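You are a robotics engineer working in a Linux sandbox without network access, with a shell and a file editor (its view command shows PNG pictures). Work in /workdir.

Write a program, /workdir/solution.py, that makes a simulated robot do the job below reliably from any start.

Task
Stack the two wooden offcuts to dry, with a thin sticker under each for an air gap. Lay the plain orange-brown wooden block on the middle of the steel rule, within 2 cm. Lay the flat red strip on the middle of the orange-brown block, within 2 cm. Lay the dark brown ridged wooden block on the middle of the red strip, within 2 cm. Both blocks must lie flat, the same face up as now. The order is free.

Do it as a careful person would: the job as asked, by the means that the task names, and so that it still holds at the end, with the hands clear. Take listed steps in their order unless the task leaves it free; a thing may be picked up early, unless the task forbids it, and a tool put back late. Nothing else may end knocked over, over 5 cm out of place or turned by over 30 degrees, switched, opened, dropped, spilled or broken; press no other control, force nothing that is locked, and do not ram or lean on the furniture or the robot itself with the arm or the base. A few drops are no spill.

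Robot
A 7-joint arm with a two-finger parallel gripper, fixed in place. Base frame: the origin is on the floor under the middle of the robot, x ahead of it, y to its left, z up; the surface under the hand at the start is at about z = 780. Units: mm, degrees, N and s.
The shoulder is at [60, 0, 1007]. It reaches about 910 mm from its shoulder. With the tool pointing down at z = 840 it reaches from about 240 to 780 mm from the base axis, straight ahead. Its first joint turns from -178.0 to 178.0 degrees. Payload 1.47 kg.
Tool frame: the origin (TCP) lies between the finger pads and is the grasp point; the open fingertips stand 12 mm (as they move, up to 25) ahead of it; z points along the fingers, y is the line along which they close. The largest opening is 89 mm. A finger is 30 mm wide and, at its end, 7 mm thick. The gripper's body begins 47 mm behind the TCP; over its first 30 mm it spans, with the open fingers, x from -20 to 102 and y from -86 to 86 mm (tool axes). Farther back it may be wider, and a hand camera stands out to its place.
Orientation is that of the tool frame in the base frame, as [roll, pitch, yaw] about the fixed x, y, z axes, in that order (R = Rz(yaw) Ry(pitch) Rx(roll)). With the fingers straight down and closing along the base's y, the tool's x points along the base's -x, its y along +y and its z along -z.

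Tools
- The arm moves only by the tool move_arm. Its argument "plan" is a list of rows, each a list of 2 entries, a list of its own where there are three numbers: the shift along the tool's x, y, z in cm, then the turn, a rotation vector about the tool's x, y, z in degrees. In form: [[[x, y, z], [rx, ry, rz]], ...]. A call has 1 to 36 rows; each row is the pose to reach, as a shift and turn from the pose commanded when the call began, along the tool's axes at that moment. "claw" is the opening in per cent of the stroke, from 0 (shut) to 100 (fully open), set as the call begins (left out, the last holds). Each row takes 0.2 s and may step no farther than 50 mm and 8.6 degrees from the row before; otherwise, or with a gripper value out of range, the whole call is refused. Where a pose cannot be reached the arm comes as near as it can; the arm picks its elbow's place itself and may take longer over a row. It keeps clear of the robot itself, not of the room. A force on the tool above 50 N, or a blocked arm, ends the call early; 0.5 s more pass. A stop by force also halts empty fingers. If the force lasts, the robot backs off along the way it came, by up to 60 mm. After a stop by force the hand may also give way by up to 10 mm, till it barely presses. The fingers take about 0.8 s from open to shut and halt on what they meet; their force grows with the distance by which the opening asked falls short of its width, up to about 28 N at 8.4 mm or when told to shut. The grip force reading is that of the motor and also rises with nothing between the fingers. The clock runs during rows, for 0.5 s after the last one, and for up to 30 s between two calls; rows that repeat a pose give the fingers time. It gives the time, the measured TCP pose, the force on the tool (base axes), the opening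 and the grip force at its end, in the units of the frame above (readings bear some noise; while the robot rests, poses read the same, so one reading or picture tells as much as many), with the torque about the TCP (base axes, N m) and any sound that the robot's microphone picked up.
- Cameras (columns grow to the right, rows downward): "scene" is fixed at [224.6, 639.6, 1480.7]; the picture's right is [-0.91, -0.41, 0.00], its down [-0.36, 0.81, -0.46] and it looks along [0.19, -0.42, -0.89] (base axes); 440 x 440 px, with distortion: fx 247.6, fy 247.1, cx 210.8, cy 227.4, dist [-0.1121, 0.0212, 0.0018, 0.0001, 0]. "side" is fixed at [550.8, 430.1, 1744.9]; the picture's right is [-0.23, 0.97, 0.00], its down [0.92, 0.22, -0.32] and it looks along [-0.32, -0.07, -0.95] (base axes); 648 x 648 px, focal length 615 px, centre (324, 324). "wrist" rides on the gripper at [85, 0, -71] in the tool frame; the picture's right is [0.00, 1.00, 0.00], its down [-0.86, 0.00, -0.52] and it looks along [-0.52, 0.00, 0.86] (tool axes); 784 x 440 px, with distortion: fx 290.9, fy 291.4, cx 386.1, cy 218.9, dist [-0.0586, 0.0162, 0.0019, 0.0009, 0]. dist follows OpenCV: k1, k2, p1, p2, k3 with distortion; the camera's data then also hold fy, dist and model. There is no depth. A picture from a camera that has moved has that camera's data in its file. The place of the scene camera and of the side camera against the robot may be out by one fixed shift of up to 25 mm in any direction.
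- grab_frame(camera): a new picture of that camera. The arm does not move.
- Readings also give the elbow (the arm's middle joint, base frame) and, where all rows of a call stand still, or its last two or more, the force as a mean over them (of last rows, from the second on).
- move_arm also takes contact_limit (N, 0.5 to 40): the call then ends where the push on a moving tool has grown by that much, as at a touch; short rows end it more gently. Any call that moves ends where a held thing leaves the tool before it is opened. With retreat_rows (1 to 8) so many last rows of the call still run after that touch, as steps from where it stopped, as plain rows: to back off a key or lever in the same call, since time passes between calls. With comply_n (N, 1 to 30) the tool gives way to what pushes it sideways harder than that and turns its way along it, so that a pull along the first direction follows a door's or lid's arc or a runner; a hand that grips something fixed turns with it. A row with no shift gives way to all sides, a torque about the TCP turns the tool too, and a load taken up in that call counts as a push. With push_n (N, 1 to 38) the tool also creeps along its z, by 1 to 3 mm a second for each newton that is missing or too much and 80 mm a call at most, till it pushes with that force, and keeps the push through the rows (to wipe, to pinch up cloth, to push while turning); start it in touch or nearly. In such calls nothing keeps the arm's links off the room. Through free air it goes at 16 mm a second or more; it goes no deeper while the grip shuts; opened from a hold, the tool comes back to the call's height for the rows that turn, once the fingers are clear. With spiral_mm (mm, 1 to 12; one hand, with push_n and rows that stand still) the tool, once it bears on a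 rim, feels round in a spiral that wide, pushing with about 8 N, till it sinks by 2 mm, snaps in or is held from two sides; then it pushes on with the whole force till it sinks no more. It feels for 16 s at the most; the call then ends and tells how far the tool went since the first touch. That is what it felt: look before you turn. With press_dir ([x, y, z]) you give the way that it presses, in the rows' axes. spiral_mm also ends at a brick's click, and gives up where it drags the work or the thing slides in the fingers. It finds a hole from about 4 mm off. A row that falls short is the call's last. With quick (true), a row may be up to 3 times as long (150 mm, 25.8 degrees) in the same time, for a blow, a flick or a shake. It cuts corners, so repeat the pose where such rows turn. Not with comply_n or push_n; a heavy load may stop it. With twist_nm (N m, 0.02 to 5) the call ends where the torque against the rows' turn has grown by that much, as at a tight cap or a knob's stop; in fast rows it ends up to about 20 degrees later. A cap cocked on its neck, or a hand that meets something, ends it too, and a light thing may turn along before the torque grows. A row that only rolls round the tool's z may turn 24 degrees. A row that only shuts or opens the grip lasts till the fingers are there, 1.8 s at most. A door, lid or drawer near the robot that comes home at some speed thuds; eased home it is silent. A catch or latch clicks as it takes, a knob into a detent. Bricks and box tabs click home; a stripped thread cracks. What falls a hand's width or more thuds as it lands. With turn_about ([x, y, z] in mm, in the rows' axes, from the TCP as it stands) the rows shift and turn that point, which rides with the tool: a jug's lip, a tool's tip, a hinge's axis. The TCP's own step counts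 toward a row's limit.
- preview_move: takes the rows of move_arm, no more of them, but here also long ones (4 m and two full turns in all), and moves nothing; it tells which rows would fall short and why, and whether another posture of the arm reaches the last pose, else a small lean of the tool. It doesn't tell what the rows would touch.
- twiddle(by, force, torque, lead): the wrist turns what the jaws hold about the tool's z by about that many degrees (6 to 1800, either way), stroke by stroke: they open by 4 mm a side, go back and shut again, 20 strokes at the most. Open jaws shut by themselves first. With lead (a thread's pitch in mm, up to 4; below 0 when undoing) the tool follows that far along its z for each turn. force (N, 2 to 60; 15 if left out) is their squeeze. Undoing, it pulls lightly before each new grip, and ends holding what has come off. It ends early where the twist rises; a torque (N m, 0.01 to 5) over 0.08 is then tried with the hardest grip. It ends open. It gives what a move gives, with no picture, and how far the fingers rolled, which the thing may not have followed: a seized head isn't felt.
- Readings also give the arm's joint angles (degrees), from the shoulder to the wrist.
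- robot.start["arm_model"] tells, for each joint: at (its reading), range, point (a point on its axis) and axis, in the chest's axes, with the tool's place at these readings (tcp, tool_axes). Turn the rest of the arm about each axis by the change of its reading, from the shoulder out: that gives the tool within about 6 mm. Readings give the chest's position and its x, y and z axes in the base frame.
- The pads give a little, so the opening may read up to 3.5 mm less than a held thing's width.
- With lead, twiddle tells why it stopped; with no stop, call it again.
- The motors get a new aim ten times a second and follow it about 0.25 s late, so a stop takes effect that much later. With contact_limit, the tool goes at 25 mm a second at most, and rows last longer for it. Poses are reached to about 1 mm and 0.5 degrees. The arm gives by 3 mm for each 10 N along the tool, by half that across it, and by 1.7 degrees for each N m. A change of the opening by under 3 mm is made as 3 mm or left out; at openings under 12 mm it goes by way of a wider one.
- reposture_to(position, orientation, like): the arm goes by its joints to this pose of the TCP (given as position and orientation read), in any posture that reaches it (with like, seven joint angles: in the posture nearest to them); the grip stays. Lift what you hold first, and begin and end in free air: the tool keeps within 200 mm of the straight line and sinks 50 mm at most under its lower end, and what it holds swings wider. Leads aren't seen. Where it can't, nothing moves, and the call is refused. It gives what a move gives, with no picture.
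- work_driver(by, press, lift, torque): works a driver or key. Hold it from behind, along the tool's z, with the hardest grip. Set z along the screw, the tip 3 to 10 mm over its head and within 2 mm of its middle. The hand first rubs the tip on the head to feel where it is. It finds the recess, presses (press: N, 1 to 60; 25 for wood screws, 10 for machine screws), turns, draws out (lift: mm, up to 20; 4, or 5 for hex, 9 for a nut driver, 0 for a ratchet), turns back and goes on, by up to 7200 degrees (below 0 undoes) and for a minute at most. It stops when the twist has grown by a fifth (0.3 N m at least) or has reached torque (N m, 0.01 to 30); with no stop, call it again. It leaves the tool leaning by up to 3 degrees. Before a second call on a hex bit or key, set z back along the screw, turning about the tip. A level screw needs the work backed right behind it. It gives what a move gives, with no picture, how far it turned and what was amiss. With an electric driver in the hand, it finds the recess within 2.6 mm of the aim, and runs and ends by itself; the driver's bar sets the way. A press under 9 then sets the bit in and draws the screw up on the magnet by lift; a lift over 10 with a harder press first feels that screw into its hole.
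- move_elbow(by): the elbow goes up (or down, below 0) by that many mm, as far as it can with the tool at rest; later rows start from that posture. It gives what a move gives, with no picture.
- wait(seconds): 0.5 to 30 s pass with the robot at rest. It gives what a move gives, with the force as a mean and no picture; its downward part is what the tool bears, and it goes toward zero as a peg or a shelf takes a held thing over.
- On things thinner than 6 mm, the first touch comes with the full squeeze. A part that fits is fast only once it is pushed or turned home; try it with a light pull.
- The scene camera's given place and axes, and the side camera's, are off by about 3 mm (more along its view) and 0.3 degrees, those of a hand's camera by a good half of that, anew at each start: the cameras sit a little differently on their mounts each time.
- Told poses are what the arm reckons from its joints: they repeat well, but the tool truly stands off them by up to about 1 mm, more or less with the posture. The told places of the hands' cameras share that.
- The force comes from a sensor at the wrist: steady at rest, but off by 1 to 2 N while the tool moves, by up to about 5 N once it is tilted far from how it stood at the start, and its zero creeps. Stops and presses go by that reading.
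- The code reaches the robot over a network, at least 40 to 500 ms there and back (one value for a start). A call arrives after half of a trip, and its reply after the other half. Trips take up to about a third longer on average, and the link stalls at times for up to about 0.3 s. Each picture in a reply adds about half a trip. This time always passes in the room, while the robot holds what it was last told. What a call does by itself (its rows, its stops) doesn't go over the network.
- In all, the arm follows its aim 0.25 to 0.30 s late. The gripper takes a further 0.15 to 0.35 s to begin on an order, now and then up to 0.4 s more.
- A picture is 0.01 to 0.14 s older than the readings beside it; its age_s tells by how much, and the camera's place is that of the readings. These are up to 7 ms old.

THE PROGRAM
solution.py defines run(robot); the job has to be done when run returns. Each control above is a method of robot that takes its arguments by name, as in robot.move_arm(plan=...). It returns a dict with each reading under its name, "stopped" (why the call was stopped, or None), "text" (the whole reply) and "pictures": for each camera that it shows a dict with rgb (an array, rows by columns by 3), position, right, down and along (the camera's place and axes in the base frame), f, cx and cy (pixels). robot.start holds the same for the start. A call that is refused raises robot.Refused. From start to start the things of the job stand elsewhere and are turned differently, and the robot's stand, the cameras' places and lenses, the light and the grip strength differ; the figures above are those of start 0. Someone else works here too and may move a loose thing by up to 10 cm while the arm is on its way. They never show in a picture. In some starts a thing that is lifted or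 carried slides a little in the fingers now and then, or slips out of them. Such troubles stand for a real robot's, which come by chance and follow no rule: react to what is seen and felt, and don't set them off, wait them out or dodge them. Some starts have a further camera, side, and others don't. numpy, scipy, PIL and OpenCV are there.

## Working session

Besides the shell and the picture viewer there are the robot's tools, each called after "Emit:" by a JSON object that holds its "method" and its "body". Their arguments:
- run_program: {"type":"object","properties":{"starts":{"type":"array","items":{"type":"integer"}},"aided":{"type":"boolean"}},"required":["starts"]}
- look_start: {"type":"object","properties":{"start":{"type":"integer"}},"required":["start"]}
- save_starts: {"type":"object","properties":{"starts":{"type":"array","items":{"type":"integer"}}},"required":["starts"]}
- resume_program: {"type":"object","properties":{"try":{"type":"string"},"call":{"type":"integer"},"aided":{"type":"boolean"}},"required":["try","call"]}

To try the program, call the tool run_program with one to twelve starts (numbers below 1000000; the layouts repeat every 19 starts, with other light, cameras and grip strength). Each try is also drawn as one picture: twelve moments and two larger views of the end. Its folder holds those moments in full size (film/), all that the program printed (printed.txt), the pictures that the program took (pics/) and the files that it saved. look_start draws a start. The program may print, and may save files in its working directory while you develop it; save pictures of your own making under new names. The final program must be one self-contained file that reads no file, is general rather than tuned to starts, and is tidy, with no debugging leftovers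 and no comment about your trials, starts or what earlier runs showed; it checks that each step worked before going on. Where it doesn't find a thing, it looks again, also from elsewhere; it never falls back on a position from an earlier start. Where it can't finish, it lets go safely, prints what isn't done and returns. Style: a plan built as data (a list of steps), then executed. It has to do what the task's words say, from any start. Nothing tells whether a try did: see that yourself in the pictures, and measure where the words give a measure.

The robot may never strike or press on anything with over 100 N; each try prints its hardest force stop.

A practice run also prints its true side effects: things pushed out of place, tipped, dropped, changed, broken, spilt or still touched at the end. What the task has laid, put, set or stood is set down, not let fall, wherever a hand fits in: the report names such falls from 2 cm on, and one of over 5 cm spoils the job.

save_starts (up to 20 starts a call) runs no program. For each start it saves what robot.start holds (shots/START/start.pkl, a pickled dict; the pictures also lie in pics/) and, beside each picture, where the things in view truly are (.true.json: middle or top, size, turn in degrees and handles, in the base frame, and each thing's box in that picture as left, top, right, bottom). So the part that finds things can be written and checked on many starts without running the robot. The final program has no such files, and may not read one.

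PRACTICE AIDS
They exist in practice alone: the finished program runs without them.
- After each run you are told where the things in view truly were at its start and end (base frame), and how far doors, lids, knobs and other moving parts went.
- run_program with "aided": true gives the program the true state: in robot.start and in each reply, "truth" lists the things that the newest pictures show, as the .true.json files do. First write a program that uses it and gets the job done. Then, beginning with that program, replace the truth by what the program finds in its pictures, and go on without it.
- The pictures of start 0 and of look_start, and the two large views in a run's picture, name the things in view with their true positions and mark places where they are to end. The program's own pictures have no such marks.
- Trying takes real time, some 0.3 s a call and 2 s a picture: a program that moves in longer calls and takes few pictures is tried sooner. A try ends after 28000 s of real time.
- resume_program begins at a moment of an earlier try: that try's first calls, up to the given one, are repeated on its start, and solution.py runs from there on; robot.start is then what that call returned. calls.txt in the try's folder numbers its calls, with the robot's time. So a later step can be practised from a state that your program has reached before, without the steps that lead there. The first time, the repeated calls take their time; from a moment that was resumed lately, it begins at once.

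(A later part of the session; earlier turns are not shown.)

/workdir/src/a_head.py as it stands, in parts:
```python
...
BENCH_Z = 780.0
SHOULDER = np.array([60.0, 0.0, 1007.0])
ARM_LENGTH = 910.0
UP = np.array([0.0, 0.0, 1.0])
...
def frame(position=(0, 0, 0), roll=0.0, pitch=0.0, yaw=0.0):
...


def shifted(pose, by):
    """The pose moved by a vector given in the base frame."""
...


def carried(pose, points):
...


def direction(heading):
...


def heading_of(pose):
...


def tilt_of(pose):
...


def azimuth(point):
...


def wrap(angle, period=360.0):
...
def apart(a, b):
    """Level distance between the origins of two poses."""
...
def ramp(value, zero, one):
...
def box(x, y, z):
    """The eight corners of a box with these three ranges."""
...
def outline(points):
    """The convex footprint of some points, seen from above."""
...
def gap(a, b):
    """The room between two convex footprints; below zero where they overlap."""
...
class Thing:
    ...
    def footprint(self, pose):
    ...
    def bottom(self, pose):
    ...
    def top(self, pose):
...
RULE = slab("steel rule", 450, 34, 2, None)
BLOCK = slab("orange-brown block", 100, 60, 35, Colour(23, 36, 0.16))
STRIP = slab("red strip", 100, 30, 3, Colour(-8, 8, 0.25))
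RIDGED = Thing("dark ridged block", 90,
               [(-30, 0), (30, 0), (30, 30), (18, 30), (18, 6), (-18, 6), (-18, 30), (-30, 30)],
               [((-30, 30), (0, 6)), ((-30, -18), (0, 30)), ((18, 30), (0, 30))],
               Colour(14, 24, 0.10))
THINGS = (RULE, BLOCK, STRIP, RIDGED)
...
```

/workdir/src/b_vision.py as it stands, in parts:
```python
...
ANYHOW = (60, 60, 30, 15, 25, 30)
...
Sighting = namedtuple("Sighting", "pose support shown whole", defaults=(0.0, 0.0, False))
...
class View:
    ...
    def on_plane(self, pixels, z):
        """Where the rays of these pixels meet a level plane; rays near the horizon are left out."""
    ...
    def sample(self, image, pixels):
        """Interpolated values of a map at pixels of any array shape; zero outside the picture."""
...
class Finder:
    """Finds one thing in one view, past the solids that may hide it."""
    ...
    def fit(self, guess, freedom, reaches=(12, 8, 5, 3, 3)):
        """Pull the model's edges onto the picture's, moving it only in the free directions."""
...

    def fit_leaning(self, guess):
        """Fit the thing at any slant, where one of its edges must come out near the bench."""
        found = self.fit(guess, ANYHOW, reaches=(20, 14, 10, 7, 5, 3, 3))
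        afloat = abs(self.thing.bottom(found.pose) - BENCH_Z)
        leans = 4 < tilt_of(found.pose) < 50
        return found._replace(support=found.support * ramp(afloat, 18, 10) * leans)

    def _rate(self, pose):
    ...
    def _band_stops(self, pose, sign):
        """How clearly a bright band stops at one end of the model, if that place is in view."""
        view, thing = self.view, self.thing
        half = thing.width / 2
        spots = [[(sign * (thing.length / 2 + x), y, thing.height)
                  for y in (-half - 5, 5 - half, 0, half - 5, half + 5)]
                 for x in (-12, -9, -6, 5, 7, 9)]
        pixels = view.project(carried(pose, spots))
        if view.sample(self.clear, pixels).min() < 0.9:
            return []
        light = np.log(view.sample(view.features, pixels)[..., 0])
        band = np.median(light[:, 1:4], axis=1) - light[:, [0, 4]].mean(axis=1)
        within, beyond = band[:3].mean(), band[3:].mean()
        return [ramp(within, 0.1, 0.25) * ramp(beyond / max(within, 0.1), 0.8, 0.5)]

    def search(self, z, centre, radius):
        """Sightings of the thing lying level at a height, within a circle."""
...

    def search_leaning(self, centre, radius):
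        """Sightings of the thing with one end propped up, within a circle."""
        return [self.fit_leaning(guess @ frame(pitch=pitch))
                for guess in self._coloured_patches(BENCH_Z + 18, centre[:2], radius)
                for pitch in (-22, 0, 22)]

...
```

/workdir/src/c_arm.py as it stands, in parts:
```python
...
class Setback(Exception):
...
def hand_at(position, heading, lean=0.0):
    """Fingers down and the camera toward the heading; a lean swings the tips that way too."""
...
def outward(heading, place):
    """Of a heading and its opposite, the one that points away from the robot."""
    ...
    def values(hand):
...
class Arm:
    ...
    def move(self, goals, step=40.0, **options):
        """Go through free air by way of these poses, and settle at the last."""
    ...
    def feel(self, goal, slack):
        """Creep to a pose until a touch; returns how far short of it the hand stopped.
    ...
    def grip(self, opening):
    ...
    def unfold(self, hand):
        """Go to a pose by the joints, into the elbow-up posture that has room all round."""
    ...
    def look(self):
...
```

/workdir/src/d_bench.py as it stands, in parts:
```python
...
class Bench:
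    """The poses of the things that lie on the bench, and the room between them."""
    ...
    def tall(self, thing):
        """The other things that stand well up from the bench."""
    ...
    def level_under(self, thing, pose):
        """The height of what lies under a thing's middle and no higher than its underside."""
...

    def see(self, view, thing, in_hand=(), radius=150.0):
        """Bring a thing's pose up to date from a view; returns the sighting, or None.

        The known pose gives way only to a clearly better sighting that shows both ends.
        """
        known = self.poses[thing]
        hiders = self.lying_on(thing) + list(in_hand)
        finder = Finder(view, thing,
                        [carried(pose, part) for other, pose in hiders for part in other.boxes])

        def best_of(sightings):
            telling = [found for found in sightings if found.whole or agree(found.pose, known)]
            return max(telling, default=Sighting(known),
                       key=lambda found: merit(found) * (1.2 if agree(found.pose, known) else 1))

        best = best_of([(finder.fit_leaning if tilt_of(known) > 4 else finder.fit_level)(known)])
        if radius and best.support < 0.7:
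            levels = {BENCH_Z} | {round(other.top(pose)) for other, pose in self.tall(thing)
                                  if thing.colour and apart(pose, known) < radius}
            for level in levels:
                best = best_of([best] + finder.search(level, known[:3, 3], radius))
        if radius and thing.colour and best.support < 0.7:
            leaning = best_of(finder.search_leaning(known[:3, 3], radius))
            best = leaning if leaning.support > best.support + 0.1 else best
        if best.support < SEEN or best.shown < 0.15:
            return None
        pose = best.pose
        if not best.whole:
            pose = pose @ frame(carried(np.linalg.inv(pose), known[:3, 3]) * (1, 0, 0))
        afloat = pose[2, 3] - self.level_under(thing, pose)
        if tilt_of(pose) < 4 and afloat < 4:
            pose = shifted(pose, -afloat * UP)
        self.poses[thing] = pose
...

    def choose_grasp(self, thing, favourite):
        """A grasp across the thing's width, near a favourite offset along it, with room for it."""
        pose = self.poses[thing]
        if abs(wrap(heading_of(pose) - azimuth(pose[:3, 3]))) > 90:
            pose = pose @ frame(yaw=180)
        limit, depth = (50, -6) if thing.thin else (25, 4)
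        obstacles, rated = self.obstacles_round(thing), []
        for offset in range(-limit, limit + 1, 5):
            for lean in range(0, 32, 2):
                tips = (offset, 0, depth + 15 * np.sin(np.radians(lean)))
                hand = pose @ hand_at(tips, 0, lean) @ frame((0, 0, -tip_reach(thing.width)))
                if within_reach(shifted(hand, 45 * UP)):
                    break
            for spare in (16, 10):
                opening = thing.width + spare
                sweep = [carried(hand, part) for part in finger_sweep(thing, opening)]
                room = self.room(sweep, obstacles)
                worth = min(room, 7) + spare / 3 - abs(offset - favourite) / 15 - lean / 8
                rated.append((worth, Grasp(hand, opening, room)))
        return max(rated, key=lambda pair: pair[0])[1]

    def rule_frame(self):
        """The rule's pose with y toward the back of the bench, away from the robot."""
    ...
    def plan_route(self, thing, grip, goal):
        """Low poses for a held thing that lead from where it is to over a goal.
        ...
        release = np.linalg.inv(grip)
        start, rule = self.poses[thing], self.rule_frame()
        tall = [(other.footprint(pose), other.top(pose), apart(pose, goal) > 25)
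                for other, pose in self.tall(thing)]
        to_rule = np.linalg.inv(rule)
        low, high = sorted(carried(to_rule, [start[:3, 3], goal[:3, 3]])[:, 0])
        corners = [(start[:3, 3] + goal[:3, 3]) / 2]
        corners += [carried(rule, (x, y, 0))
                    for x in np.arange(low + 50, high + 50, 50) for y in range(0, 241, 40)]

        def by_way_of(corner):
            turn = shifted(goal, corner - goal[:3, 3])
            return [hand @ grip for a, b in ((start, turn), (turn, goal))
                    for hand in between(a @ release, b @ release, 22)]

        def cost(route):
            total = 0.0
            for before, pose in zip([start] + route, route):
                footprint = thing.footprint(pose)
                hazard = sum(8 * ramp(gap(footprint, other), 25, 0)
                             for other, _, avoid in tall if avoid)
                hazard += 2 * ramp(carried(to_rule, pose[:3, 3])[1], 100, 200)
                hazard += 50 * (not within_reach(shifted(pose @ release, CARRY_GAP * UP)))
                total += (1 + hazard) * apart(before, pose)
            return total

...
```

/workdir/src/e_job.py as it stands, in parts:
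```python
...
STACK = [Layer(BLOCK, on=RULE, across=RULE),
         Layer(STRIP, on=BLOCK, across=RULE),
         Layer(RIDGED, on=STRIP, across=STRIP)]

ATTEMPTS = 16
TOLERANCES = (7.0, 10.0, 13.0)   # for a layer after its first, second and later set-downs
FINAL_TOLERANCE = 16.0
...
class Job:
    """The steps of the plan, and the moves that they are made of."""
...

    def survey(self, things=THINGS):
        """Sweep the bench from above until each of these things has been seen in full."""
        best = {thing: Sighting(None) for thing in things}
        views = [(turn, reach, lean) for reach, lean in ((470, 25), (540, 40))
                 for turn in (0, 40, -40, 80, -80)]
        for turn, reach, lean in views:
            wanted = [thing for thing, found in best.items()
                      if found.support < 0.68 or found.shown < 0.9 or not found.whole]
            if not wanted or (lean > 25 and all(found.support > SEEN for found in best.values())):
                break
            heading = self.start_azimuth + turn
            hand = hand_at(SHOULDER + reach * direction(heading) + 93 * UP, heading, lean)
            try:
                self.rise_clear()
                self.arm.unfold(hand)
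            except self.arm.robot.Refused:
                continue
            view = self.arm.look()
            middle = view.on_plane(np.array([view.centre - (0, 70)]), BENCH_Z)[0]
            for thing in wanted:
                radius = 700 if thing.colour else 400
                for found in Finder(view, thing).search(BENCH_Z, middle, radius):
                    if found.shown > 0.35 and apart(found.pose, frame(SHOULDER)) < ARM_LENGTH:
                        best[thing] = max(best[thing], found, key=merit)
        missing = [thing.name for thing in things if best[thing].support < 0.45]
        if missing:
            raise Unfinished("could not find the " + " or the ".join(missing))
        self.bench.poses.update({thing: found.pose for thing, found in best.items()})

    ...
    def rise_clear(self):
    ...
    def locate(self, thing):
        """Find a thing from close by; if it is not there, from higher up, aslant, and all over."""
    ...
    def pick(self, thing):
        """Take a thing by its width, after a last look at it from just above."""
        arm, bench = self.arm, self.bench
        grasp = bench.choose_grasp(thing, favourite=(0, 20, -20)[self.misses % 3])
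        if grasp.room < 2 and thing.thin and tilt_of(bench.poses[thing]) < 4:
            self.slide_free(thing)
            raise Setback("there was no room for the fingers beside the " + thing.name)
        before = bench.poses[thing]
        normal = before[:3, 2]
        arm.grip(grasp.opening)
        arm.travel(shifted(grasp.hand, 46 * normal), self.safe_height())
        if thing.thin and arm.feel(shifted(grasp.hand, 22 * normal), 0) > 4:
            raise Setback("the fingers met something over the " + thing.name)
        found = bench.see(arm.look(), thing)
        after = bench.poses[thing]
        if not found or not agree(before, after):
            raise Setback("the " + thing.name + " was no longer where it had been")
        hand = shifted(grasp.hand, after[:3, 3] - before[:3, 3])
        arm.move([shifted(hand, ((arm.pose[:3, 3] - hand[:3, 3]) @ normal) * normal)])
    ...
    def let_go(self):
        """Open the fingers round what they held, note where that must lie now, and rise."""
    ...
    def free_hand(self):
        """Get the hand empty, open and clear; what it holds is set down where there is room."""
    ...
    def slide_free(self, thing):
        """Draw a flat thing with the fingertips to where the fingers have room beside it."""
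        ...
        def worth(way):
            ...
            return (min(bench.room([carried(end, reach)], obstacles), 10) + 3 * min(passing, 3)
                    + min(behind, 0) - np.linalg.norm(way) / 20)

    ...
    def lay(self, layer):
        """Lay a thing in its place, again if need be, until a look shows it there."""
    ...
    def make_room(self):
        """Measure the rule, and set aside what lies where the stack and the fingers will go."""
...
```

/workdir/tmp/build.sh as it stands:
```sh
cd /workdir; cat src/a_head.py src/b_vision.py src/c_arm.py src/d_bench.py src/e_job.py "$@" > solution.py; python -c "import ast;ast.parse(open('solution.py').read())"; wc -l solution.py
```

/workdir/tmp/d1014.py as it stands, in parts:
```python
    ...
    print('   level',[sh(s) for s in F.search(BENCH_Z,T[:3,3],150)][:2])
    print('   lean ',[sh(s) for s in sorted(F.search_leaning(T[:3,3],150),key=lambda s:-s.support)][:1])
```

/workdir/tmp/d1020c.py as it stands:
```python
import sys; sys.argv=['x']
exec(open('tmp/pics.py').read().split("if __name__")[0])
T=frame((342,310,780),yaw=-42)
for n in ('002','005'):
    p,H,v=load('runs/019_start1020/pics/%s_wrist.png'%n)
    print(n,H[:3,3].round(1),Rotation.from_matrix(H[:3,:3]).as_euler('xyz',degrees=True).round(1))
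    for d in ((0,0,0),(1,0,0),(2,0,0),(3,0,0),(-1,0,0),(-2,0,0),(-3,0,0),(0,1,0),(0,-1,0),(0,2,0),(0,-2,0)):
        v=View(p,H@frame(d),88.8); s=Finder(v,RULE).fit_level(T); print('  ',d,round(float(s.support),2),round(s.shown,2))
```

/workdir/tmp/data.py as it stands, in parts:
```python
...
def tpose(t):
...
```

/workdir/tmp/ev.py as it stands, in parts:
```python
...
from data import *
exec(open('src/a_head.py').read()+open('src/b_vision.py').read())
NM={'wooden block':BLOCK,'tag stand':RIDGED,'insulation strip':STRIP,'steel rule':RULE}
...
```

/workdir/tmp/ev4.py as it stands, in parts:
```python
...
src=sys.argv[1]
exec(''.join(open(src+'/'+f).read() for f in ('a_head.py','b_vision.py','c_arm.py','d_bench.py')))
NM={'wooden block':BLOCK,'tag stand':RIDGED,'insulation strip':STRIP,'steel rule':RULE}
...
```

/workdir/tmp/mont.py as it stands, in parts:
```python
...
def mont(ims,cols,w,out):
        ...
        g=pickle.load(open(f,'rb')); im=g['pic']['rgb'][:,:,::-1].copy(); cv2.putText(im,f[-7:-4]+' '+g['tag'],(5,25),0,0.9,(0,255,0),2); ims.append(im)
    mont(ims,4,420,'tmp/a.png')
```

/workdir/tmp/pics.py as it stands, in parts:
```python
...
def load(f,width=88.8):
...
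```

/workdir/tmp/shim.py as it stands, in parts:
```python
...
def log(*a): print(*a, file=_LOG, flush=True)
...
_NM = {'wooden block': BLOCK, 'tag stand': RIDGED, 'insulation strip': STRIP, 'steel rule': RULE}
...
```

```bash
cd /workdir && python - <<'E'
import re
def sub(f,a,b):
    s=open(f).read(); assert s.count(a)==1,(f,a,s.count(a)); open(f,'w').write(s.replace(a,b))
V='src/b_vision.py'
sub(V,'''    def fit_leaning(self, guess):
        """Fit the thing at any slant, where one of its edges must come out near the bench."""
        found = self.fit(guess, ANYHOW, reaches=(20, 14, 10, 7, 5, 3, 3))
        afloat = abs(self.thing.bottom(found.pose) - BENCH_Z)
        leans = 4 < tilt_of(found.pose) < 50
        return found._replace(support=found.support * ramp(afloat, 18, 10) * leans)
''','''    def fit_propped(self, guess):
        """Fit the thing leaning on something or lying on something low, not flat on the bench."""
        found = self.fit(guess, ANYHOW, reaches=(20, 14, 10, 7, 5, 3, 3))
        afloat, tilt = self.thing.bottom(found.pose) - BENCH_Z, tilt_of(found.pose)
        propped = (tilt > 4 or afloat > 6) and tilt < 50
        likely = propped * ramp(afloat, -18, -10) * ramp(afloat, 34, 26)
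        return found._replace(support=found.support * likely)
''')
sub(V,'''    def search_leaning(self, centre, radius):
        """Sightings of the thing with one end propped up, within a circle."""
        return [self.fit_leaning(guess @ frame(pitch=pitch))''','''    def search_propped(self, centre, radius):
        """Sightings of the thing propped up by something, within a circle."""
        return [self.fit_propped(guess @ frame(pitch=pitch))''')
sub(V,'''        if view.sample(self.clear, pixels).min() < 0.9:
            return []
        light = np.log(view.sample(view.features, pixels)[..., 0])
        band = np.median(light[:, 1:4], axis=1) - light[:, [0, 4]].mean(axis=1)
''','''        light = np.ma.log(np.ma.masked_where(view.sample(self.clear, pixels) < 0.9,
                                             view.sample(view.features, pixels)[..., 0]))
        band = np.ma.median(light[:, 1:4], axis=1) - light[:, [0, 4]].mean(axis=1)
        if min(band[:3].count(), band[3:].count()) < 2:
            return []
''')
B='src/d_bench.py'
sub(B,'''        best = best_of([(finder.fit_leaning if tilt_of(known) > 4 else finder.fit_level)(known)])
''','''        level = tilt_of(known) < 4 and known[2, 3] < self.level_under(thing, known) + 5
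        best = best_of([(finder.fit_level if level else finder.fit_propped)(known)])
''')
sub(B,'''            levels = {BENCH_Z} | {round(other.top(pose)) for other, pose in self.tall(thing)
                                  if thing.colour and apart(pose, known) < radius}
            for level in levels:
                best = best_of([best] + finder.search(level, known[:3, 3], radius))
''','''            heights = {BENCH_Z} | {round(other.top(pose)) for other, pose in self.tall(thing)
                                   if thing.colour and apart(pose, known) < radius}
            for height in heights:
                best = best_of([best] + finder.search(height, known[:3, 3], radius))
''')
sub(B,'''            leaning = best_of(finder.search_leaning(known[:3, 3], radius))
            best = leaning if leaning.support > best.support + 0.1 else best
''','''            propped = best_of(finder.search_propped(known[:3, 3], radius))
            best = propped if propped.support > best.support + 0.1 else best
''')
J='src/e_job.py'
s=open(J).read()
a=s.index('    def survey(self'); b=s.index("        missing = [thing.name")
s=s[:a]+'''    def survey(self, things=THINGS):
        """Sweep the bench from above, then nearer and farther, until these things are found."""
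        best = {thing: Sighting(None) for thing in things}
        for (reach, lean), turn in itertools.product(SWEEPS, SWEEP_TURNS):
            wanted = [thing for thing, found in best.items()
                      if found.support < 0.68 or found.shown < 0.9 or not found.whole]
            swept = (reach, lean) != SWEEPS[0]
            if not wanted or (swept and all(best[thing].support > 0.85 for thing in wanted)):
                break
            heading = self.start_azimuth + turn
            hand = hand_at(SHOULDER + reach * direction(heading) + 93 * UP, heading, lean)
            try:
                self.rise_clear()
                self.arm.unfold(hand)
            except self.arm.robot.Refused:
                continue
            view = self.arm.look()
            middle = view.on_plane(np.array([view.centre - (0, 70)]), BENCH_Z)[0]
            for thing in wanted:
                radius = 700 if thing.colour else 400
                for found in Finder(view, thing).search(BENCH_Z, middle, radius):
                    if found.shown > 0.25 and apart(found.pose, frame(SHOULDER)) < ARM_LENGTH:
                        best[thing] = max(best[thing], found, key=merit)
'''+s[b:]
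open(J,'w').write(s)
sub(J,'''ATTEMPTS = 16
''','''SWEEPS = ((470, 25), (430, 15), (540, 40))   # the hand's distance from the shoulder, and its lean
SWEEP_TURNS = (0, 40, -40, 80, -80)
GRASP_OFFSETS = (0, 20, -20, 40, -40)        # along a thing, tried in turn while grasps fail
ATTEMPTS = 20
''')
sub(J,'''        grasp = bench.choose_grasp(thing, favourite=(0, 20, -20)[self.misses % 3])
        if grasp.room < 2 and thing.thin and tilt_of(bench.poses[thing]) < 4:
            self.slide_free(thing)
''','''        grasp = bench.choose_grasp(thing, GRASP_OFFSETS[self.misses % len(GRASP_OFFSETS)])
        cramped = grasp.room < 2 or self.misses >= len(GRASP_OFFSETS)
        if cramped and thing.thin and tilt_of(bench.poses[thing]) < 4:
            self.misses = 0
            self.slide_free(thing)
''')
sub(J,'''                    + min(behind, 0) - np.linalg.norm(way) / 20)''','''                    + min(behind, 0) - max(behind - 120, 0) / 10 - np.linalg.norm(way) / 20)''')
E
sed -i 's/search_leaning/search_propped/' tmp/d1014.py; python tmp/d1020c.py; (python tmp/ev4.py src 'runs/0[01][01789]_*/g*.pkl' > tmp/ev4.out 2>&1 &) ; python tmp/ev2.py src 'runs/0[01][01789]_*/g*.pkl'; sleep 20; cat tmp/ev4.out
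```

```text
002 [ 522.2   79.2 1100. ] [179.8 -24.8   9.8]
   (0, 0, 0) 1.0 0.38
   (1, 0, 0) 1.0 0.35
   (2, 0, 0) 1.0 0.32
   (3, 0, 0) 1.0 0.29
   (-1, 0, 0) 1.0 0.4
   (-2, 0, 0) 1.0 0.41
   (-3, 0, 0) 1.0 0.45
   (0, 1, 0) 1.0 0.38
   (0, -1, 0) 1.0 0.36
   (0, 2, 0) 1.0 0.4
   (0, -2, 0) 1.0 0.36
005 [ 363.6  357.9 1100.5] [-179.8  -24.9   49.6]
   (0, 0, 0) 1.0 0.91
   (1, 0, 0) 1.0 0.91
   (2, 0, 0) 1.0 0.9
   (3, 0, 0) 1.0 0.88
   (-1, 0, 0) 1.0 0.95
   (-2, 0, 0) 1.0 0.95
   (-3, 0, 0) 1.0 0.96
   (0, 1, 0) 1.0 0.91
   (0, -1, 0) 1.0 0.91
   (0, 2, 0) 1.0 0.9
   (0, -2, 0) 1.0 0.92
009_start2/g001.pkl orange-brown block False err 7.6 [0.99 0.86 1.  ]
010_start17/g002.pkl red strip False err 7.8 [0.64 0.39 0.  ]
011_start2/g001.pkl orange-brown block False err 7.6 [0.98 0.84 1.  ]
('dark ridged block', False) 74 / 74 err max 5.0 mean 1.9 sup min 0.83 shown min 0.37
('orange-brown block', False) 28 / 28 err max 4.3 mean 1.8 sup min 0.95 shown min 1.0
('orange-brown block', True) 73 / 73 err max 4.8 mean 1.8 sup min 0.64 shown min 0.31
('red strip', False) 28 / 28 err max 4.9 mean 1.8 sup min 1.0 shown min 1.0
('red strip', True) 46 / 46 err max 4.6 mean 1.7 sup min 0.87 shown min 0.22
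('steel rule', False) 24 / 24 err max 4.9 mean 2.0 sup min 0.99 shown min 1.0
('steel rule', True) 106 / 106 err max 5.1 mean 1.9 sup min 0.98 shown min 0.62
```

```bash
cd /workdir && cat tmp/ev4.out; cat > tmp/t_clutter.py <<'E'

def drop(job, thing, x, y, yaw):
    for _ in range(6):
        try:
            job.free_hand(); job.locate(thing); job.pick(thing)
            opts = [frame((x, y, 780), yaw=yaw + k) for k in (0, 180)]
            goal = min(opts, key=lambda p: abs(wrap(heading_of(p @ np.linalg.inv(job.grip)) - azimuth(p[:3, 3]))))
            route = job.bench.plan_route(thing, job.grip, goal)
            job.arm.move([p @ np.linalg.inv(job.grip) for p in route])
            job.arm.grip(thing.width + 6)
            job.let_go()
            job.arm.look()
            t = [v for k, v in job.arm.robot.truth.items() if _NM[k] is thing][0]
            log('DROP', thing.name, x, y, yaw, '->', t['centre'], 'yaw', t['yaw'], 'tilt', t['tilt'])
            return
        except Setback as e: log('drop setback', e)

def test(robot):
    job = Job(robot); job.survey(); job.make_room()
    p = job.bench.poses
    try:
        if SCEN == 'strip':
            job.lay(STACK[0])
            for sc in [(577, 477, 37), (585, 490, 127), (560, 478, 45), (630, 459, 38), (220, 655, 80)]:
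                drop(job, STRIP, *sc); job.lay(STACK[1]); log('RECOVERED')
        else:
            for sc in [(236, 660, 42), (200, 640, 70), (590, 500, 38)]:
                drop(job, BLOCK, *sc); job.lay(STACK[0]); log('RECOVERED')
    except (Unfinished, Setback) as e: log('FAILED', e)
E
echo "SCEN='strip'" > tmp/scen.py; sh tmp/build.sh tmp/shim.py tmp/scen.py tmp/t_clutter.py
```

```text
1228 solution.py
```

Emit:
{"method": "run_program", "body": {"starts": [7], "aided": true}}

```text
start 7: the program ran to its end; ended at 657 s after 373 calls; force stops 0; side effects: none; picture: runs/020_start7/film.png
truly, at the start (base frame, mm): wooden block middle [33.0, 597.0, 797.0], turned 45.0 degrees; steel rule middle [252.0, 484.0, 781.0], turned -49.0 degrees; insulation strip middle [638.0, 423.0, 781.0], turned 45.0 degrees; tag stand middle [510.0, 363.0, 795.0], turned 45.0 degrees; marker pen middle [231.0, 672.0, 785.0], turned 42.0 degrees; charger lead middle [465.0, 685.0, 785.0]; black cable cutting middle [637.0, 527.0, 788.0], turned 38.0 degrees; black cable cutting middle [630.0, 550.0, 788.0], turned 38.0 degrees; black cable cutting middle [645.0, 504.0, 788.0], turned 38.0 degrees; black cable cutting middle [623.0, 574.0, 788.0], turned 38.0 degrees; bent wire middle [585.0, 725.0, 795.0], turned 45.0 degrees
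truly, at the end (base frame, mm): wooden block middle [250.0, 486.0, 799.0], turned -49.0 degrees; steel rule middle [252.0, 484.0, 781.0], turned -49.0 degrees; insulation strip middle [571.0, 487.0, 793.0], turned 39.0 degrees; tag stand middle [510.0, 363.0, 795.0], turned 45.0 degrees
truly, parts that move: hand micrometer thimble turns from 0 (shut) to 360 (open) degrees: -0 at the start, -0 to -0 on the way, -0 at the end; register cupboard right door turns from 0 (shut) to 105 (open) degrees: 0 at the start, 0 to 0 on the way, 0 at the end
Trying again: the fingers missed the red strip.
Trying again: the fingers met something over the red strip.
Trying again: the fingers met something over the red strip.
Trying again: could not see the red strip.
Trying again: could not see the red strip.
Trying again: could not see the red strip.
Trying again: could not see the red strip.
Trying again: could not see the red strip.
Trying again: could not see the red strip.
```

```bash
cd /workdir && cat tmp/ev4.out; grep -n "DROP\|RECOV\|FAILED\|^!!" runs/020_start7/log.txt | head -40; awk '/DROP/{c++} c>=1' runs/020_start7/log.txt | cut -c1-170 | head -120
```

```text
008_start9/g000.pkl z1100 true 1.00 (1.2) false 0.61 at -62
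009_start2/g044.pkl z1099 true 1.00 (9.3) false 1.00 at -8
186 true min/5%/med 0.97 1.00 1.00 false max/95% 1.00 0.50 least margin 0.00
73:!! pick Setback('the fingers missed the red strip')
103:DROP red strip 577 477 37 -> [576.0, 476.0, 797.0] yaw 37.0 tilt 0
123:!! pick Setback('the fingers missed the red strip')
137:!! pick Setback('the fingers met something over the red strip')
152:!! pick Setback('the fingers met something over the red strip')
205:!! locate Setback('could not see the red strip')
256:!! locate Setback('could not see the red strip')
307:!! locate Setback('could not see the red strip')
358:!! locate Setback('could not see the red strip')
409:!! locate Setback('could not see the red strip')
460:!! locate Setback('could not see the red strip')
499:!! survey Unfinished('could not find the red strip')
500:!! locate Unfinished('could not find the red strip')
501:!! lay Unfinished('could not find the red strip')
502:FAILED could not find the red strip
DROP red strip 577 477 37 -> [576.0, 476.0, 797.0] yaw 37.0 tilt 0
lay red strip
locate red strip
    98.7 move 4 {} [571.1, 472.2, 862.7] [-180, -5, 37] w 88.8 Fz -0.3  
   snap 14
   see red strip [573.9, 476.7, 794.1] h37.3 t0.7 sup 1.00 sh 1.00 True (0.8s)
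pick red strip
   choose_grasp [573.8, 476.6, 812.8] h37.3 t0.7 open 46.0 room 61.7 (0.1s)
    102.3 move 1 {'claw': 51.7} [571.3, 472.1, 862.9] [-180, -5, 37] w 46.1 Fz -0.3  
    104.0 move 4 {} [573.8, 476.1, 858.6] [-180, -1, 38] w 46.1 Fz -0.1  
    107.4 move 13 {'contact_limit': 3.0} [573.7, 476.4, 834.4] [-180, -1, 38] w 46.1 Fz -0.3  
   snap 15
   see red strip [573.2, 476.4, 793.4] h37.4 t0.7 sup 1.00 sh 1.00 True (0.0s)
    109.4 move 2 {} [573.0, 475.8, 834.7] [-180, -1, 37] w 46.1 Fz -0.2  
    112.5 move 13 {'contact_limit': 3.0} [572.6, 476.3, 819.2] [-180, 0, 38] w 46.1 Fz 0.6 stopped in row 12: the force on the tool changed b 
    113.8 move 2 {} [572.7, 476.6, 820.2] [-180, 0, 38] w 46.1 Fz -0.5  
      truth insulation strip [569.0, 487.0, 797.0] 36.0 0
    115.8 move 1 {'claw': 0.0} [572.6, 476.7, 823.1] [-180, 0, 38] w 0.0 Fz 3.8  
      truth insulation strip [566.0, 493.0, 790.0] 38.0 34
    117.9 move 1 {'claw': 51.7} [572.5, 476.5, 823.1] [-180, 0, 38] w 46.1 Fz -0.2  
!! pick Setback('the fingers missed the red strip')
    119.4 move 3 {} [572.0, 475.9, 859.9] [-180, 0, 38] w 46.1 Fz -0.4  
    121.0 move 1 {'claw': 100.0} [572.1, 475.9, 859.7] [-180, 0, 37] w 88.8 Fz -0.5  
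locate red strip
    122.7 move 4 {} [568.0, 472.2, 876.9] [180, -5, 38] w 88.8 Fz -0.4  
   snap 16
   see red strip [564.3, 492.7, 783.5] h37.9 t33.9 sup 1.00 sh 1.00 True (0.9s)
pick red strip
   choose_grasp [569.1, 511.5, 800.7] h44.7 t35.2 open 46.0 room 83.0 (0.2s)
    126.3 move 1 {'claw': 51.7} [568.0, 472.3, 876.7] [180, -5, 38] w 46.3 Fz -0.4  
    128.9 move 9 {} [554.3, 532.6, 839.2] [146, -8, 45] w 46.3 Fz -0.1  
      truth insulation strip [567.0, 492.0, 790.0] 37.0 35
    130.9 move 13 {'contact_limit': 3.0} [557.4, 527.9, 831.7] [146, -9, 44] w 46.3 Fz 1.1 stopped in row 6: the force on the tool changed by 
    132.7 move 11 {'contact_limit': 3.0} [557.0, 528.1, 830.7] [146, -8, 45] w 46.3 Fz -0.4 stopped in row 5: the force on the tool changed by 
!! pick Setback('the fingers met something over the red strip')
    134.2 move 3 {} [557.1, 527.7, 862.5] [146, -8, 45] w 46.3 Fz -0.3  
    135.8 move 1 {'claw': 100.0} [556.9, 527.6, 862.5] [146, -8, 45] w 88.8 Fz -0.2  
locate red strip
    138.5 move 9 {} [558.8, 489.2, 875.8] [-180, -5, 38] w 88.8 Fz -0.4  
   snap 17
   see red strip [564.7, 491.1, 780.5] h36.1 t38.0 sup 0.60 sh 1.00 True (0.9s)
pick red strip
   choose_grasp [568.0, 510.3, 796.8] h47.1 t39.0 open 46.0 room 81.7 (0.2s)
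    141.9 move 1 {'claw': 51.7} [559.0, 489.0, 875.6] [-180, -5, 38] w 45.6 Fz -0.4  
    144.6 move 9 {} [554.4, 534.4, 832.6] [142, -9, 47] w 45.6 Fz -0.3  
    146.2 move 13 {'contact_limit': 3.0} [556.3, 531.5, 828.0] [142, -9, 47] w 45.6 Fz 0.1 stopped in row 4: the force on the tool changed by 
      truth insulation strip [571.0, 487.0, 793.0] 39.0 52
    149.5 move 12 {'contact_limit': 3.0} [559.8, 524.2, 818.0] [142, -9, 47] w 45.6 Fz 0.6 stopped in row 12: the force on the tool changed b 
    151.4 move 5 {'contact_limit': 3.0} [559.7, 524.3, 818.0] [142, -9, 47] w 45.6 Fz 1.1 stopped in row 5: the force on the tool changed by 
!! pick Setback('the fingers met something over the red strip')
    153.0 move 4 {} [559.3, 524.5, 861.5] [142, -9, 47] w 45.6 Fz 0.0  
    155.2 move 1 {'claw': 100.0} [559.2, 524.6, 861.5] [142, -9, 47] w 88.8 Fz 0.0  
locate red strip
    157.9 move 9 {} [558.8, 486.8, 875.8] [180, -5, 36] w 88.8 Fz -0.1  
   snap 18
   see red strip NONE (1.1s)
    162.2 move 8 {} [546.7, 477.3, 1048.1] [-180, -15, 36] w 88.8 Fz 0.0  
   snap 19
   see red strip NONE (0.8s)
    165.7 move 6 {} [556.3, 497.3, 936.2] [180, -5, 45] w 88.8 Fz -0.1  
   snap 20
   see red strip NONE (1.2s)
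    169.2 move 4 {} [569.8, 478.4, 935.5] [180, -5, 43] w 88.8 Fz -0.3  
   snap 21
   see red strip NONE (0.8s)
survey red strip
    173.1 repo 0 {} [289.2, 410.5, 1099.8] [-180, -25, 61] w 88.8 Fz -0.2  
   snap 22
    176.5 repo 0 {} [-26.7, 461.9, 1099.7] [-180, -25, 101] w 88.8 Fz -0.3  
   snap 23
    180.4 repo 0 {} [498.9, 167.3, 1099.8] [-180, -25, 21] w 88.8 Fz -0.2  
   snap 24
    184.0 repo 0 {} [504.0, -153.9, 1099.9] [180, -25, -19] w 88.8 Fz -0.2  
   snap 25
    186.7 repo 0 {} [269.3, 377.0, 1100.2] [180, -15, 61] w 88.8 Fz -0.3  
   snap 26
    190.1 repo 0 {} [-19.6, 422.9, 1099.9] [-180, -15, 101] w 88.8 Fz -0.3  
   snap 27
    194.4 repo 0 {} [461.8, 153.1, 1100.4] [180, -15, 21] w 88.8 Fz -0.2  
   snap 28
    197.4 repo 0 {} [465.5, -141.7, 1100.2] [-180, -15, -19] w 88.8 Fz -0.1  
   snap 29
    200.8 repo 0 {} [324.3, 471.3, 1099.8] [-180, -40, 61] w 88.8 Fz -0.2  
   snap 30
    204.5 repo 0 {} [-40.3, 531.1, 1099.9] [180, -40, 101] w 88.8 Fz -0.4  
   snap 31
    208.4 repo 0 {} [564.0, 192.4, 1099.9] [180, -40, 21] w 88.8 Fz 0.1  
   snap 32
    212.7 repo 0 {} [569.6, -178.4, 1100.1] [180, -40, -19] w 88.8 Fz 0.0  
   snap 33
    218.4 move 21 {} [570.9, 485.7, 864.8] [-180, -5, 40] w 88.8 Fz -0.4  
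   snap 34
   see red strip NONE (0.9s)
    222.4 move 8 {} [558.0, 473.8, 1034.4] [-180, -15, 40] w 88.8 Fz -0.2  
   snap 35
   see red strip NONE (1.0s)
    226.1 move 6 {} [565.7, 494.6, 922.2] [180, -5, 45] w 88.8 Fz -0.3  
   snap 36
   see red strip NONE (0.9s)
    229.1 move 4 {} [580.7, 476.1, 922.4] [-180, -5, 43] w 88.8 Fz -0.3  
   snap 37
   see red strip NONE (0.8s)
!! locate Setback('could not see the red strip')
locate red strip
    232.5 move 5 {} [569.9, 484.8, 862.3] [180, -5, 40] w 88.8 Fz 0.1  
   snap 38
   see red strip NONE (0.9s)
    236.4 move 8 {} [557.3, 473.4, 1034.8] [180, -15, 39] w 88.8 Fz 0.0  
   snap 39
   see red strip NONE (1.0s)
    240.0 move 6 {} [564.9, 494.2, 922.4] [-180, -5, 44] w 88.8 Fz -0.3  
   snap 40
   see red strip NONE (0.8s)
    243.0 move 4 {} [580.8, 476.9, 922.1] [180, -5, 43] w 88.8 Fz -0.1  
   snap 41
   see red strip NONE (0.9s)
survey red strip
    248.7 repo 0 {} [289.6, 410.6, 1100.3] [180, -25, 61] w 88.8 Fz -0.2  
   snap 42
    252.1 repo 0 {} [-26.0, 461.8, 1100.1] [-180, -25, 101] w 88.8 Fz -0.4  
```

```bash
cd /workdir && sed -n 52,76p runs/020_start7/log.txt | cut -c1-170; ls shots | head -3; ls shots/100/pics; python - <<'E'
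import json,glob
seen={}
for f in glob.glob('shots/1*/pics/*.true.json'):
    d=json.load(open(f)); d=d if isinstance(d,list) else d.get('things',d)
    for t in d: seen.setdefault(t['name'],t)
for k,t in seen.items(): print(k,{a:b for a,b in t.items() if a in('size','centre','yaw','foot_top_z')})
E
```

```text
   see dark ridged block [506.6, 364.6, 780.0] h44.9 t0.0 sup 0.74 sh 0.40 False (0.1s)
   see red strip NONE (0.0s)
   see orange-brown block [249.0, 487.0, 782.0] h40.9 t0.0 sup 0.96 sh 1.00 True (0.0s)
   see steel rule [251.0, 484.9, 780.0] h130.7 t0.0 sup 1.00 sh 0.84 True (0.0s)
locate red strip
    51.0 move 13 {} [629.7, 418.6, 861.9] [180, -5, 45] w 88.8 Fz -0.5  
   snap 8
   see red strip [636.5, 424.1, 780.0] h45.1 t0.0 sup 1.00 sh 1.00 True (0.0s)
pick red strip
   choose_grasp [635.3, 422.8, 799.7] h45.1 t4.0 open 46.0 room 71.0 (0.2s)
    53.7 move 1 {'claw': 51.7} [629.5, 418.7, 862.0] [180, -5, 45] w 46.1 Fz -0.2  
    55.3 move 4 {} [635.0, 423.2, 846.0] [-180, -4, 45] w 46.1 Fz -0.5  
    58.8 move 13 {'contact_limit': 3.0} [634.7, 423.2, 821.0] [180, -4, 45] w 46.1 Fz -0.4  
   snap 9
   see red strip [636.9, 424.4, 780.0] h45.0 t0.0 sup 1.00 sh 1.00 True (0.0s)
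    60.7 move 2 {} [636.5, 423.4, 821.8] [180, -4, 45] w 46.1 Fz -0.2  
    64.0 move 13 {'contact_limit': 3.0} [636.0, 422.5, 804.6] [-180, -4, 45] w 46.1 Fz 0.5 stopped in row 13: the force on the tool changed b 
      truth insulation strip [647.0, 416.0, 781.0] 48.0 0
    66.0 move 1 {'claw': 0.0} [635.9, 423.6, 808.0] [180, -4, 45] w 0.0 Fz 1.2 stopped in row 1: the held thing left the tool; th 
      truth insulation strip [656.0, 408.0, 781.0] 49.0 0
    67.8 move 1 {'claw': 51.7} [636.0, 424.0, 807.3] [180, -4, 45] w 46.1 Fz 0.7  
!! pick Setback('the fingers missed the red strip')
drop setback the fingers missed the red strip
    69.5 move 4 {} [635.7, 424.3, 862.2] [-180, -4, 45] w 46.1 Fz -0.4  
    71.3 move 1 {'claw': 100.0} [635.8, 424.2, 861.9] [-180, -4, 45] w 88.3 Fz -0.4  
0
1
10
000_scene.json
000_scene.png
000_scene.true.json
000_side.json
000_side.png
000_side.true.json
000_wrist.json
000_wrist.png
000_wrist.true.json
wooden block {'centre': [406.0, 451.0, 797.0], 'size': [60.0, 100.0, 35.0], 'yaw': 0.0, 'foot_top_z': [780.0, 815.0]}
steel rule {'centre': [471.0, 114.0, 781.0], 'size': [450.0, 34.0, 2.0], 'yaw': -94.0, 'foot_top_z': [780.0, 782.0]}
insulation strip {'centre': [450.0, -443.0, 781.0], 'size': [100.0, 30.0, 3.0], 'yaw': 0.0, 'foot_top_z': [780.0, 783.0]}
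tag stand {'centre': [597.0, -149.0, 795.0], 'size': [90.0, 60.0, 30.0], 'yaw': 0.0, 'foot_top_z': [780.0, 810.0]}
marker pen {'centre': [588.0, 262.0, 785.0], 'size': [134.0, 11.0, 10.0], 'yaw': -3.0, 'foot_top_z': [780.0, 790.0]}
charger lead {'centre': [763.0, 105.0, 785.0]}
hand micrometer {'centre': [558.0, 495.0, 788.0], 'size': [78.0, 59.0, 23.0], 'yaw': -12.0, 'foot_top_z': [777.0, 799.0]}
hand micrometer thimble {'centre': [620.0, 504.0, 789.0]}
black cable cutting {'centre': [609.0, 469.0, 788.0], 'size': [200.0, 17.0, 16.0], 'yaw': 38.0, 'foot_top_z': [780.0, 796.0]}
bent wire {'centre': [585.0, 655.0, 795.0], 'size': [89.0, 555.0, 36.0], 'yaw': 45.0, 'foot_top_z': [774.0, 816.0]}
notepad {'centre': [639.0, 659.0, 794.0], 'size': [203.0, 125.0, 27.0], 'yaw': 9.0, 'foot_top_z': [780.0, 807.0]}
```

```bash
cd /workdir && cat > tmp/routes.py <<'E'
import sys,json,glob; sys.path.insert(0,'tmp')
from data import *
src=sys.argv[1]
exec(''.join(open(src+'/'+f).read() for f in ('a_head.py','b_vision.py','c_arm.py','d_bench.py','e_job.py')))
NM={'wooden block':BLOCK,'tag stand':RIDGED,'insulation strip':STRIP,'steel rule':RULE}
tiles=[]
for L in range(19):
    W={}; C={}
    for d in glob.glob('shots/*'):
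        if int(d[6:])%19!=L: continue
        for f in glob.glob(d+'/pics/*.true.json'):
            x=json.load(open(f)); x=x if isinstance(x,list) else x.get('things',x)
            for t in x:
                if t['name'] in NM: W[NM[t['name']]]=tpose(t)
                elif t['name'] in('marker pen','black cable cutting','hand micrometer'): C[t['name'],round(t['centre'][0]/8),round(t['centre'][1]/8)]=t
    if len(W)<4: print(L,'incomplete'); continue
    b=Bench(); b.poses=dict(W); R=np.linalg.inv(b.rule_frame())
    im=np.full((330,560,3),255,np.uint8)
    def px(P): q=carried(R,np.column_stack([P,np.zeros(len(P))])); return np.int32(np.column_stack([280+q[:,0]*.42,280-q[:,1]*.42]))
    def draw(fp,c,w=1): cv2.polylines(im,[px(fp)],True,c,w)
    CF=[]
    for t in C.values():
        s=t['size']; fp=outline(carried(frame(t['centre'],yaw=t['yaw']),box((-s[0]/2,s[0]/2),(-s[1]/2,s[1]/2),(0,)))); CF.append((t['name'],fp)); cv2.fillPoly(im,[px(fp)],(60,60,60))
    for th,p in W.items(): draw(th.footprint(p),(0,0,0),2)
    out=[]
    for layer,c in zip(STACK,((0,140,255),(0,0,255),(160,60,0))):
        th=layer.thing; g=b.choose_grasp(th,0); grip=np.linalg.inv(g.hand)@b.poses[th]
        mid=carried(b.poses[layer.on],(0,0,layer.on.height)); ac=heading_of(b.poses[layer.across])+90
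        goal=min((frame(mid,yaw=ac+k) for k in (0,180)),key=lambda p:abs(wrap(heading_of(p@np.linalg.inv(grip))-azimuth(mid))))
        route=b.plan_route(th,grip,goal); n={}
        for p in route:
            draw(th.footprint(p),c)
            for k in {k for k,fp in CF if gap(fp,th.footprint(p))<0}: n[k[:6]]=n.get(k[:6],0)+1
        out.append((len(route),n)); b.poses[th]=goal
    print(L,out); cv2.putText(im,str(L),(5,25),0,.8,(0,120,0),2); tiles.append(im)
from mont import mont
mont(tiles,4,420,'tmp/a.png')
E
python tmp/routes.py src
```

```text
0 [(22, {}), (19, {}), (21, {})]
1 [(22, {}), (29, {'black ': 3}), (21, {})]
2 [(23, {}), (23, {}), (20, {})]
3 [(17, {}), (18, {}), (17, {})]
4 [(26, {}), (15, {}), (18, {})]
5 [(20, {}), (14, {}), (18, {})]
6 [(23, {}), (27, {}), (24, {})]
7 [(21, {}), (21, {'black ': 7}), (20, {})]
8 [(23, {'marker': 10}), (25, {}), (22, {})]
9 [(22, {}), (15, {}), (17, {})]
10 [(26, {'marker': 11}), (19, {}), (18, {})]
11 [(18, {'marker': 7}), (15, {}), (17, {})]
12 [(21, {}), (21, {}), (20, {})]
13 [(28, {'marker': 2}), (15, {}), (19, {})]
14 [(23, {}), (26, {}), (21, {})]
15 [(21, {'marker': 3}), (14, {}), (17, {})]
16 [(22, {'marker': 9}), (26, {}), (20, {})]
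17 [(24, {}), (21, {}), (20, {})]
18 [(19, {'marker': 1}), (27, {}), (22, {})]
```

View /workdir/tmp/a.png

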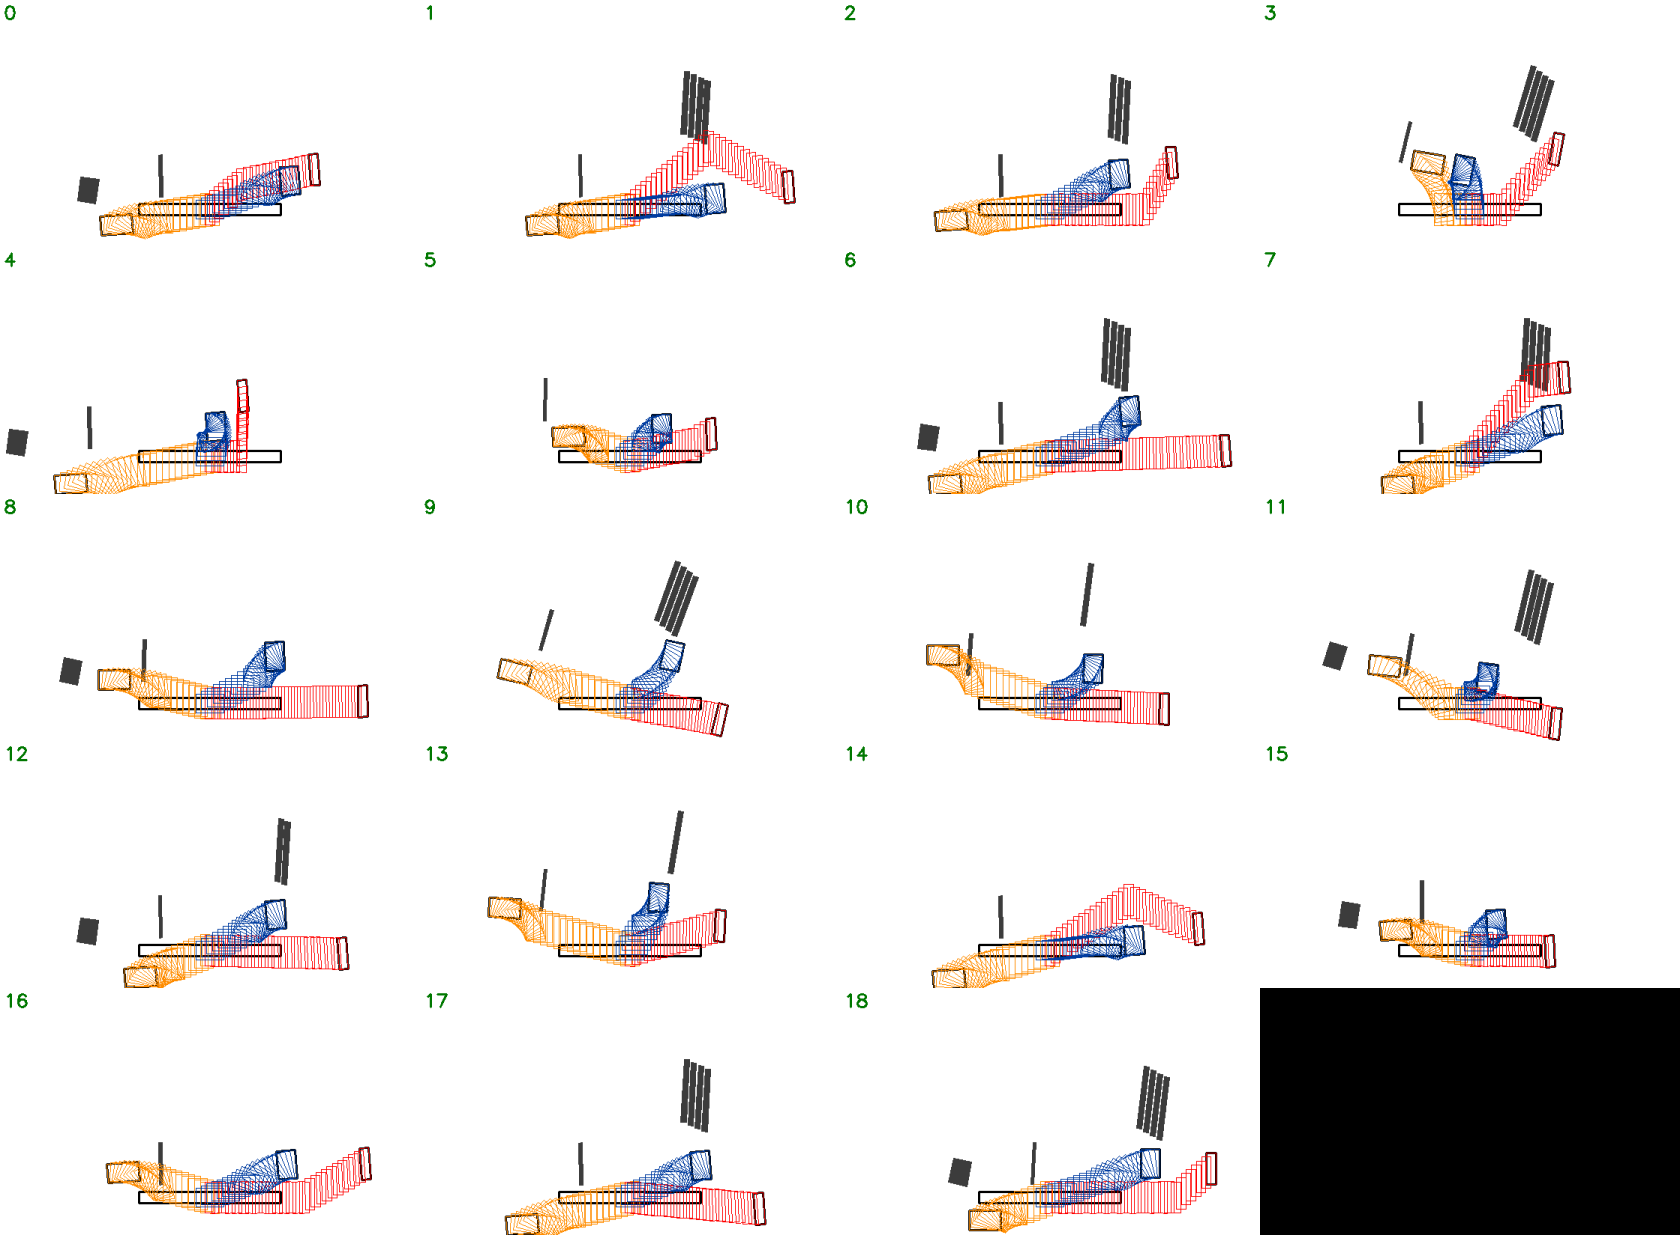

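```bash
cd /workdir && python - <<'E'
def sub(f,a,b):
    s=open(f).read(); assert s.count(a)==1,(f,a,s.count(a)); open(f,'w').write(s.replace(a,b))
B='src/d_bench.py'; J='src/e_job.py'
sub(B,'''    def see(self, view''','''    def is_propped(self, thing):
        """Whether a thing leans, or lies on something that is not one of the job's things."""
        pose = self.poses[thing]
        return tilt_of(pose) > 4 or pose[2, 3] > self.level_under(thing, pose) + 5

    def see(self, view''')
sub(B,'''        level = tilt_of(known) < 4 and known[2, 3] < self.level_under(thing, known) + 5
        best = best_of([(finder.fit_level if level else finder.fit_propped)(known)])
''','''        refit = finder.fit_propped if self.is_propped(thing) else finder.fit_level
        best = best_of([refit(known)])
''')
sub(B,'''    def choose_grasp(self, thing, favourite):
        """A grasp across the thing's width, near a favourite offset along it, with room for it."""''','''    def choose_grasp(self, thing, share):
        """A grasp across the thing's width with room for it, near a share of the way outward."""''')
sub(B,"abs(offset - favourite) / 15","abs(offset - share * limit) / 15")
sub(J,'''GRASP_OFFSETS = (0, 20, -20, 40, -40)        # along a thing, tried in turn while grasps fail
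''','''GRASP_SHARES = (0, -0.8, 0.8, -0.4, 0.4)     # places along a thing, tried in turn while grasps fail
''')
sub(J,'''        grasp = bench.choose_grasp(thing, GRASP_OFFSETS[self.misses % len(GRASP_OFFSETS)])
        cramped = grasp.room < 2 or self.misses >= len(GRASP_OFFSETS)
''','''        # What props a strip up may be in the fingers' way, so its near end is tried first.
        turn = self.misses + (thing.thin and bench.is_propped(thing))
        grasp = bench.choose_grasp(thing, GRASP_SHARES[int(turn) % len(GRASP_SHARES)])
        cramped = grasp.room < 2 or self.misses >= len(GRASP_SHARES)
''')
sub(J,'''        if thing.thin and arm.feel(shifted(grasp.hand, 22 * normal), 0) > 4:
''','''        if thing.thin and arm.feel(shifted(grasp.hand, 22 * normal), 0) > 4:
            self.misses += 1
''')
sub(B,'''for x in np.arange(low + 50, high + 50, 50) for y''','''for x in np.arange(low - 50, high + 101, 50) for y''')
sub(B,'''hazard += 2 * ramp(carried(to_rule, pose[:3, 3])[1], 100, 200)''','''hazard += 4 * ramp(carried(to_rule, pose[:3, 3])[1], 100, 240)''')
E
python tmp/routes.py src
```

```text
0 [(22, {}), (19, {}), (21, {})]
1 [(22, {}), (29, {'black ': 3}), (21, {})]
2 [(23, {}), (23, {}), (16, {})]
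3 [(22, {}), (18, {}), (19, {})]
4 [(26, {}), (15, {}), (18, {})]
5 [(20, {}), (14, {}), (16, {})]
6 [(23, {}), (27, {}), (27, {})]
7 [(21, {}), (21, {'black ': 7}), (16, {})]
8 [(23, {'marker': 10}), (25, {}), (25, {})]
9 [(22, {}), (15, {}), (14, {})]
10 [(28, {'marker': 10}), (20, {}), (16, {})]
11 [(18, {'marker': 7}), (16, {}), (17, {})]
12 [(21, {}), (23, {}), (16, {})]
13 [(31, {}), (15, {}), (16, {})]
14 [(23, {}), (26, {}), (16, {})]
15 [(21, {'marker': 3}), (14, {}), (17, {})]
16 [(22, {'marker': 9}), (26, {}), (16, {})]
17 [(24, {}), (22, {}), (20, {})]
18 [(19, {'marker': 1}), (27, {}), (19, {})]
```

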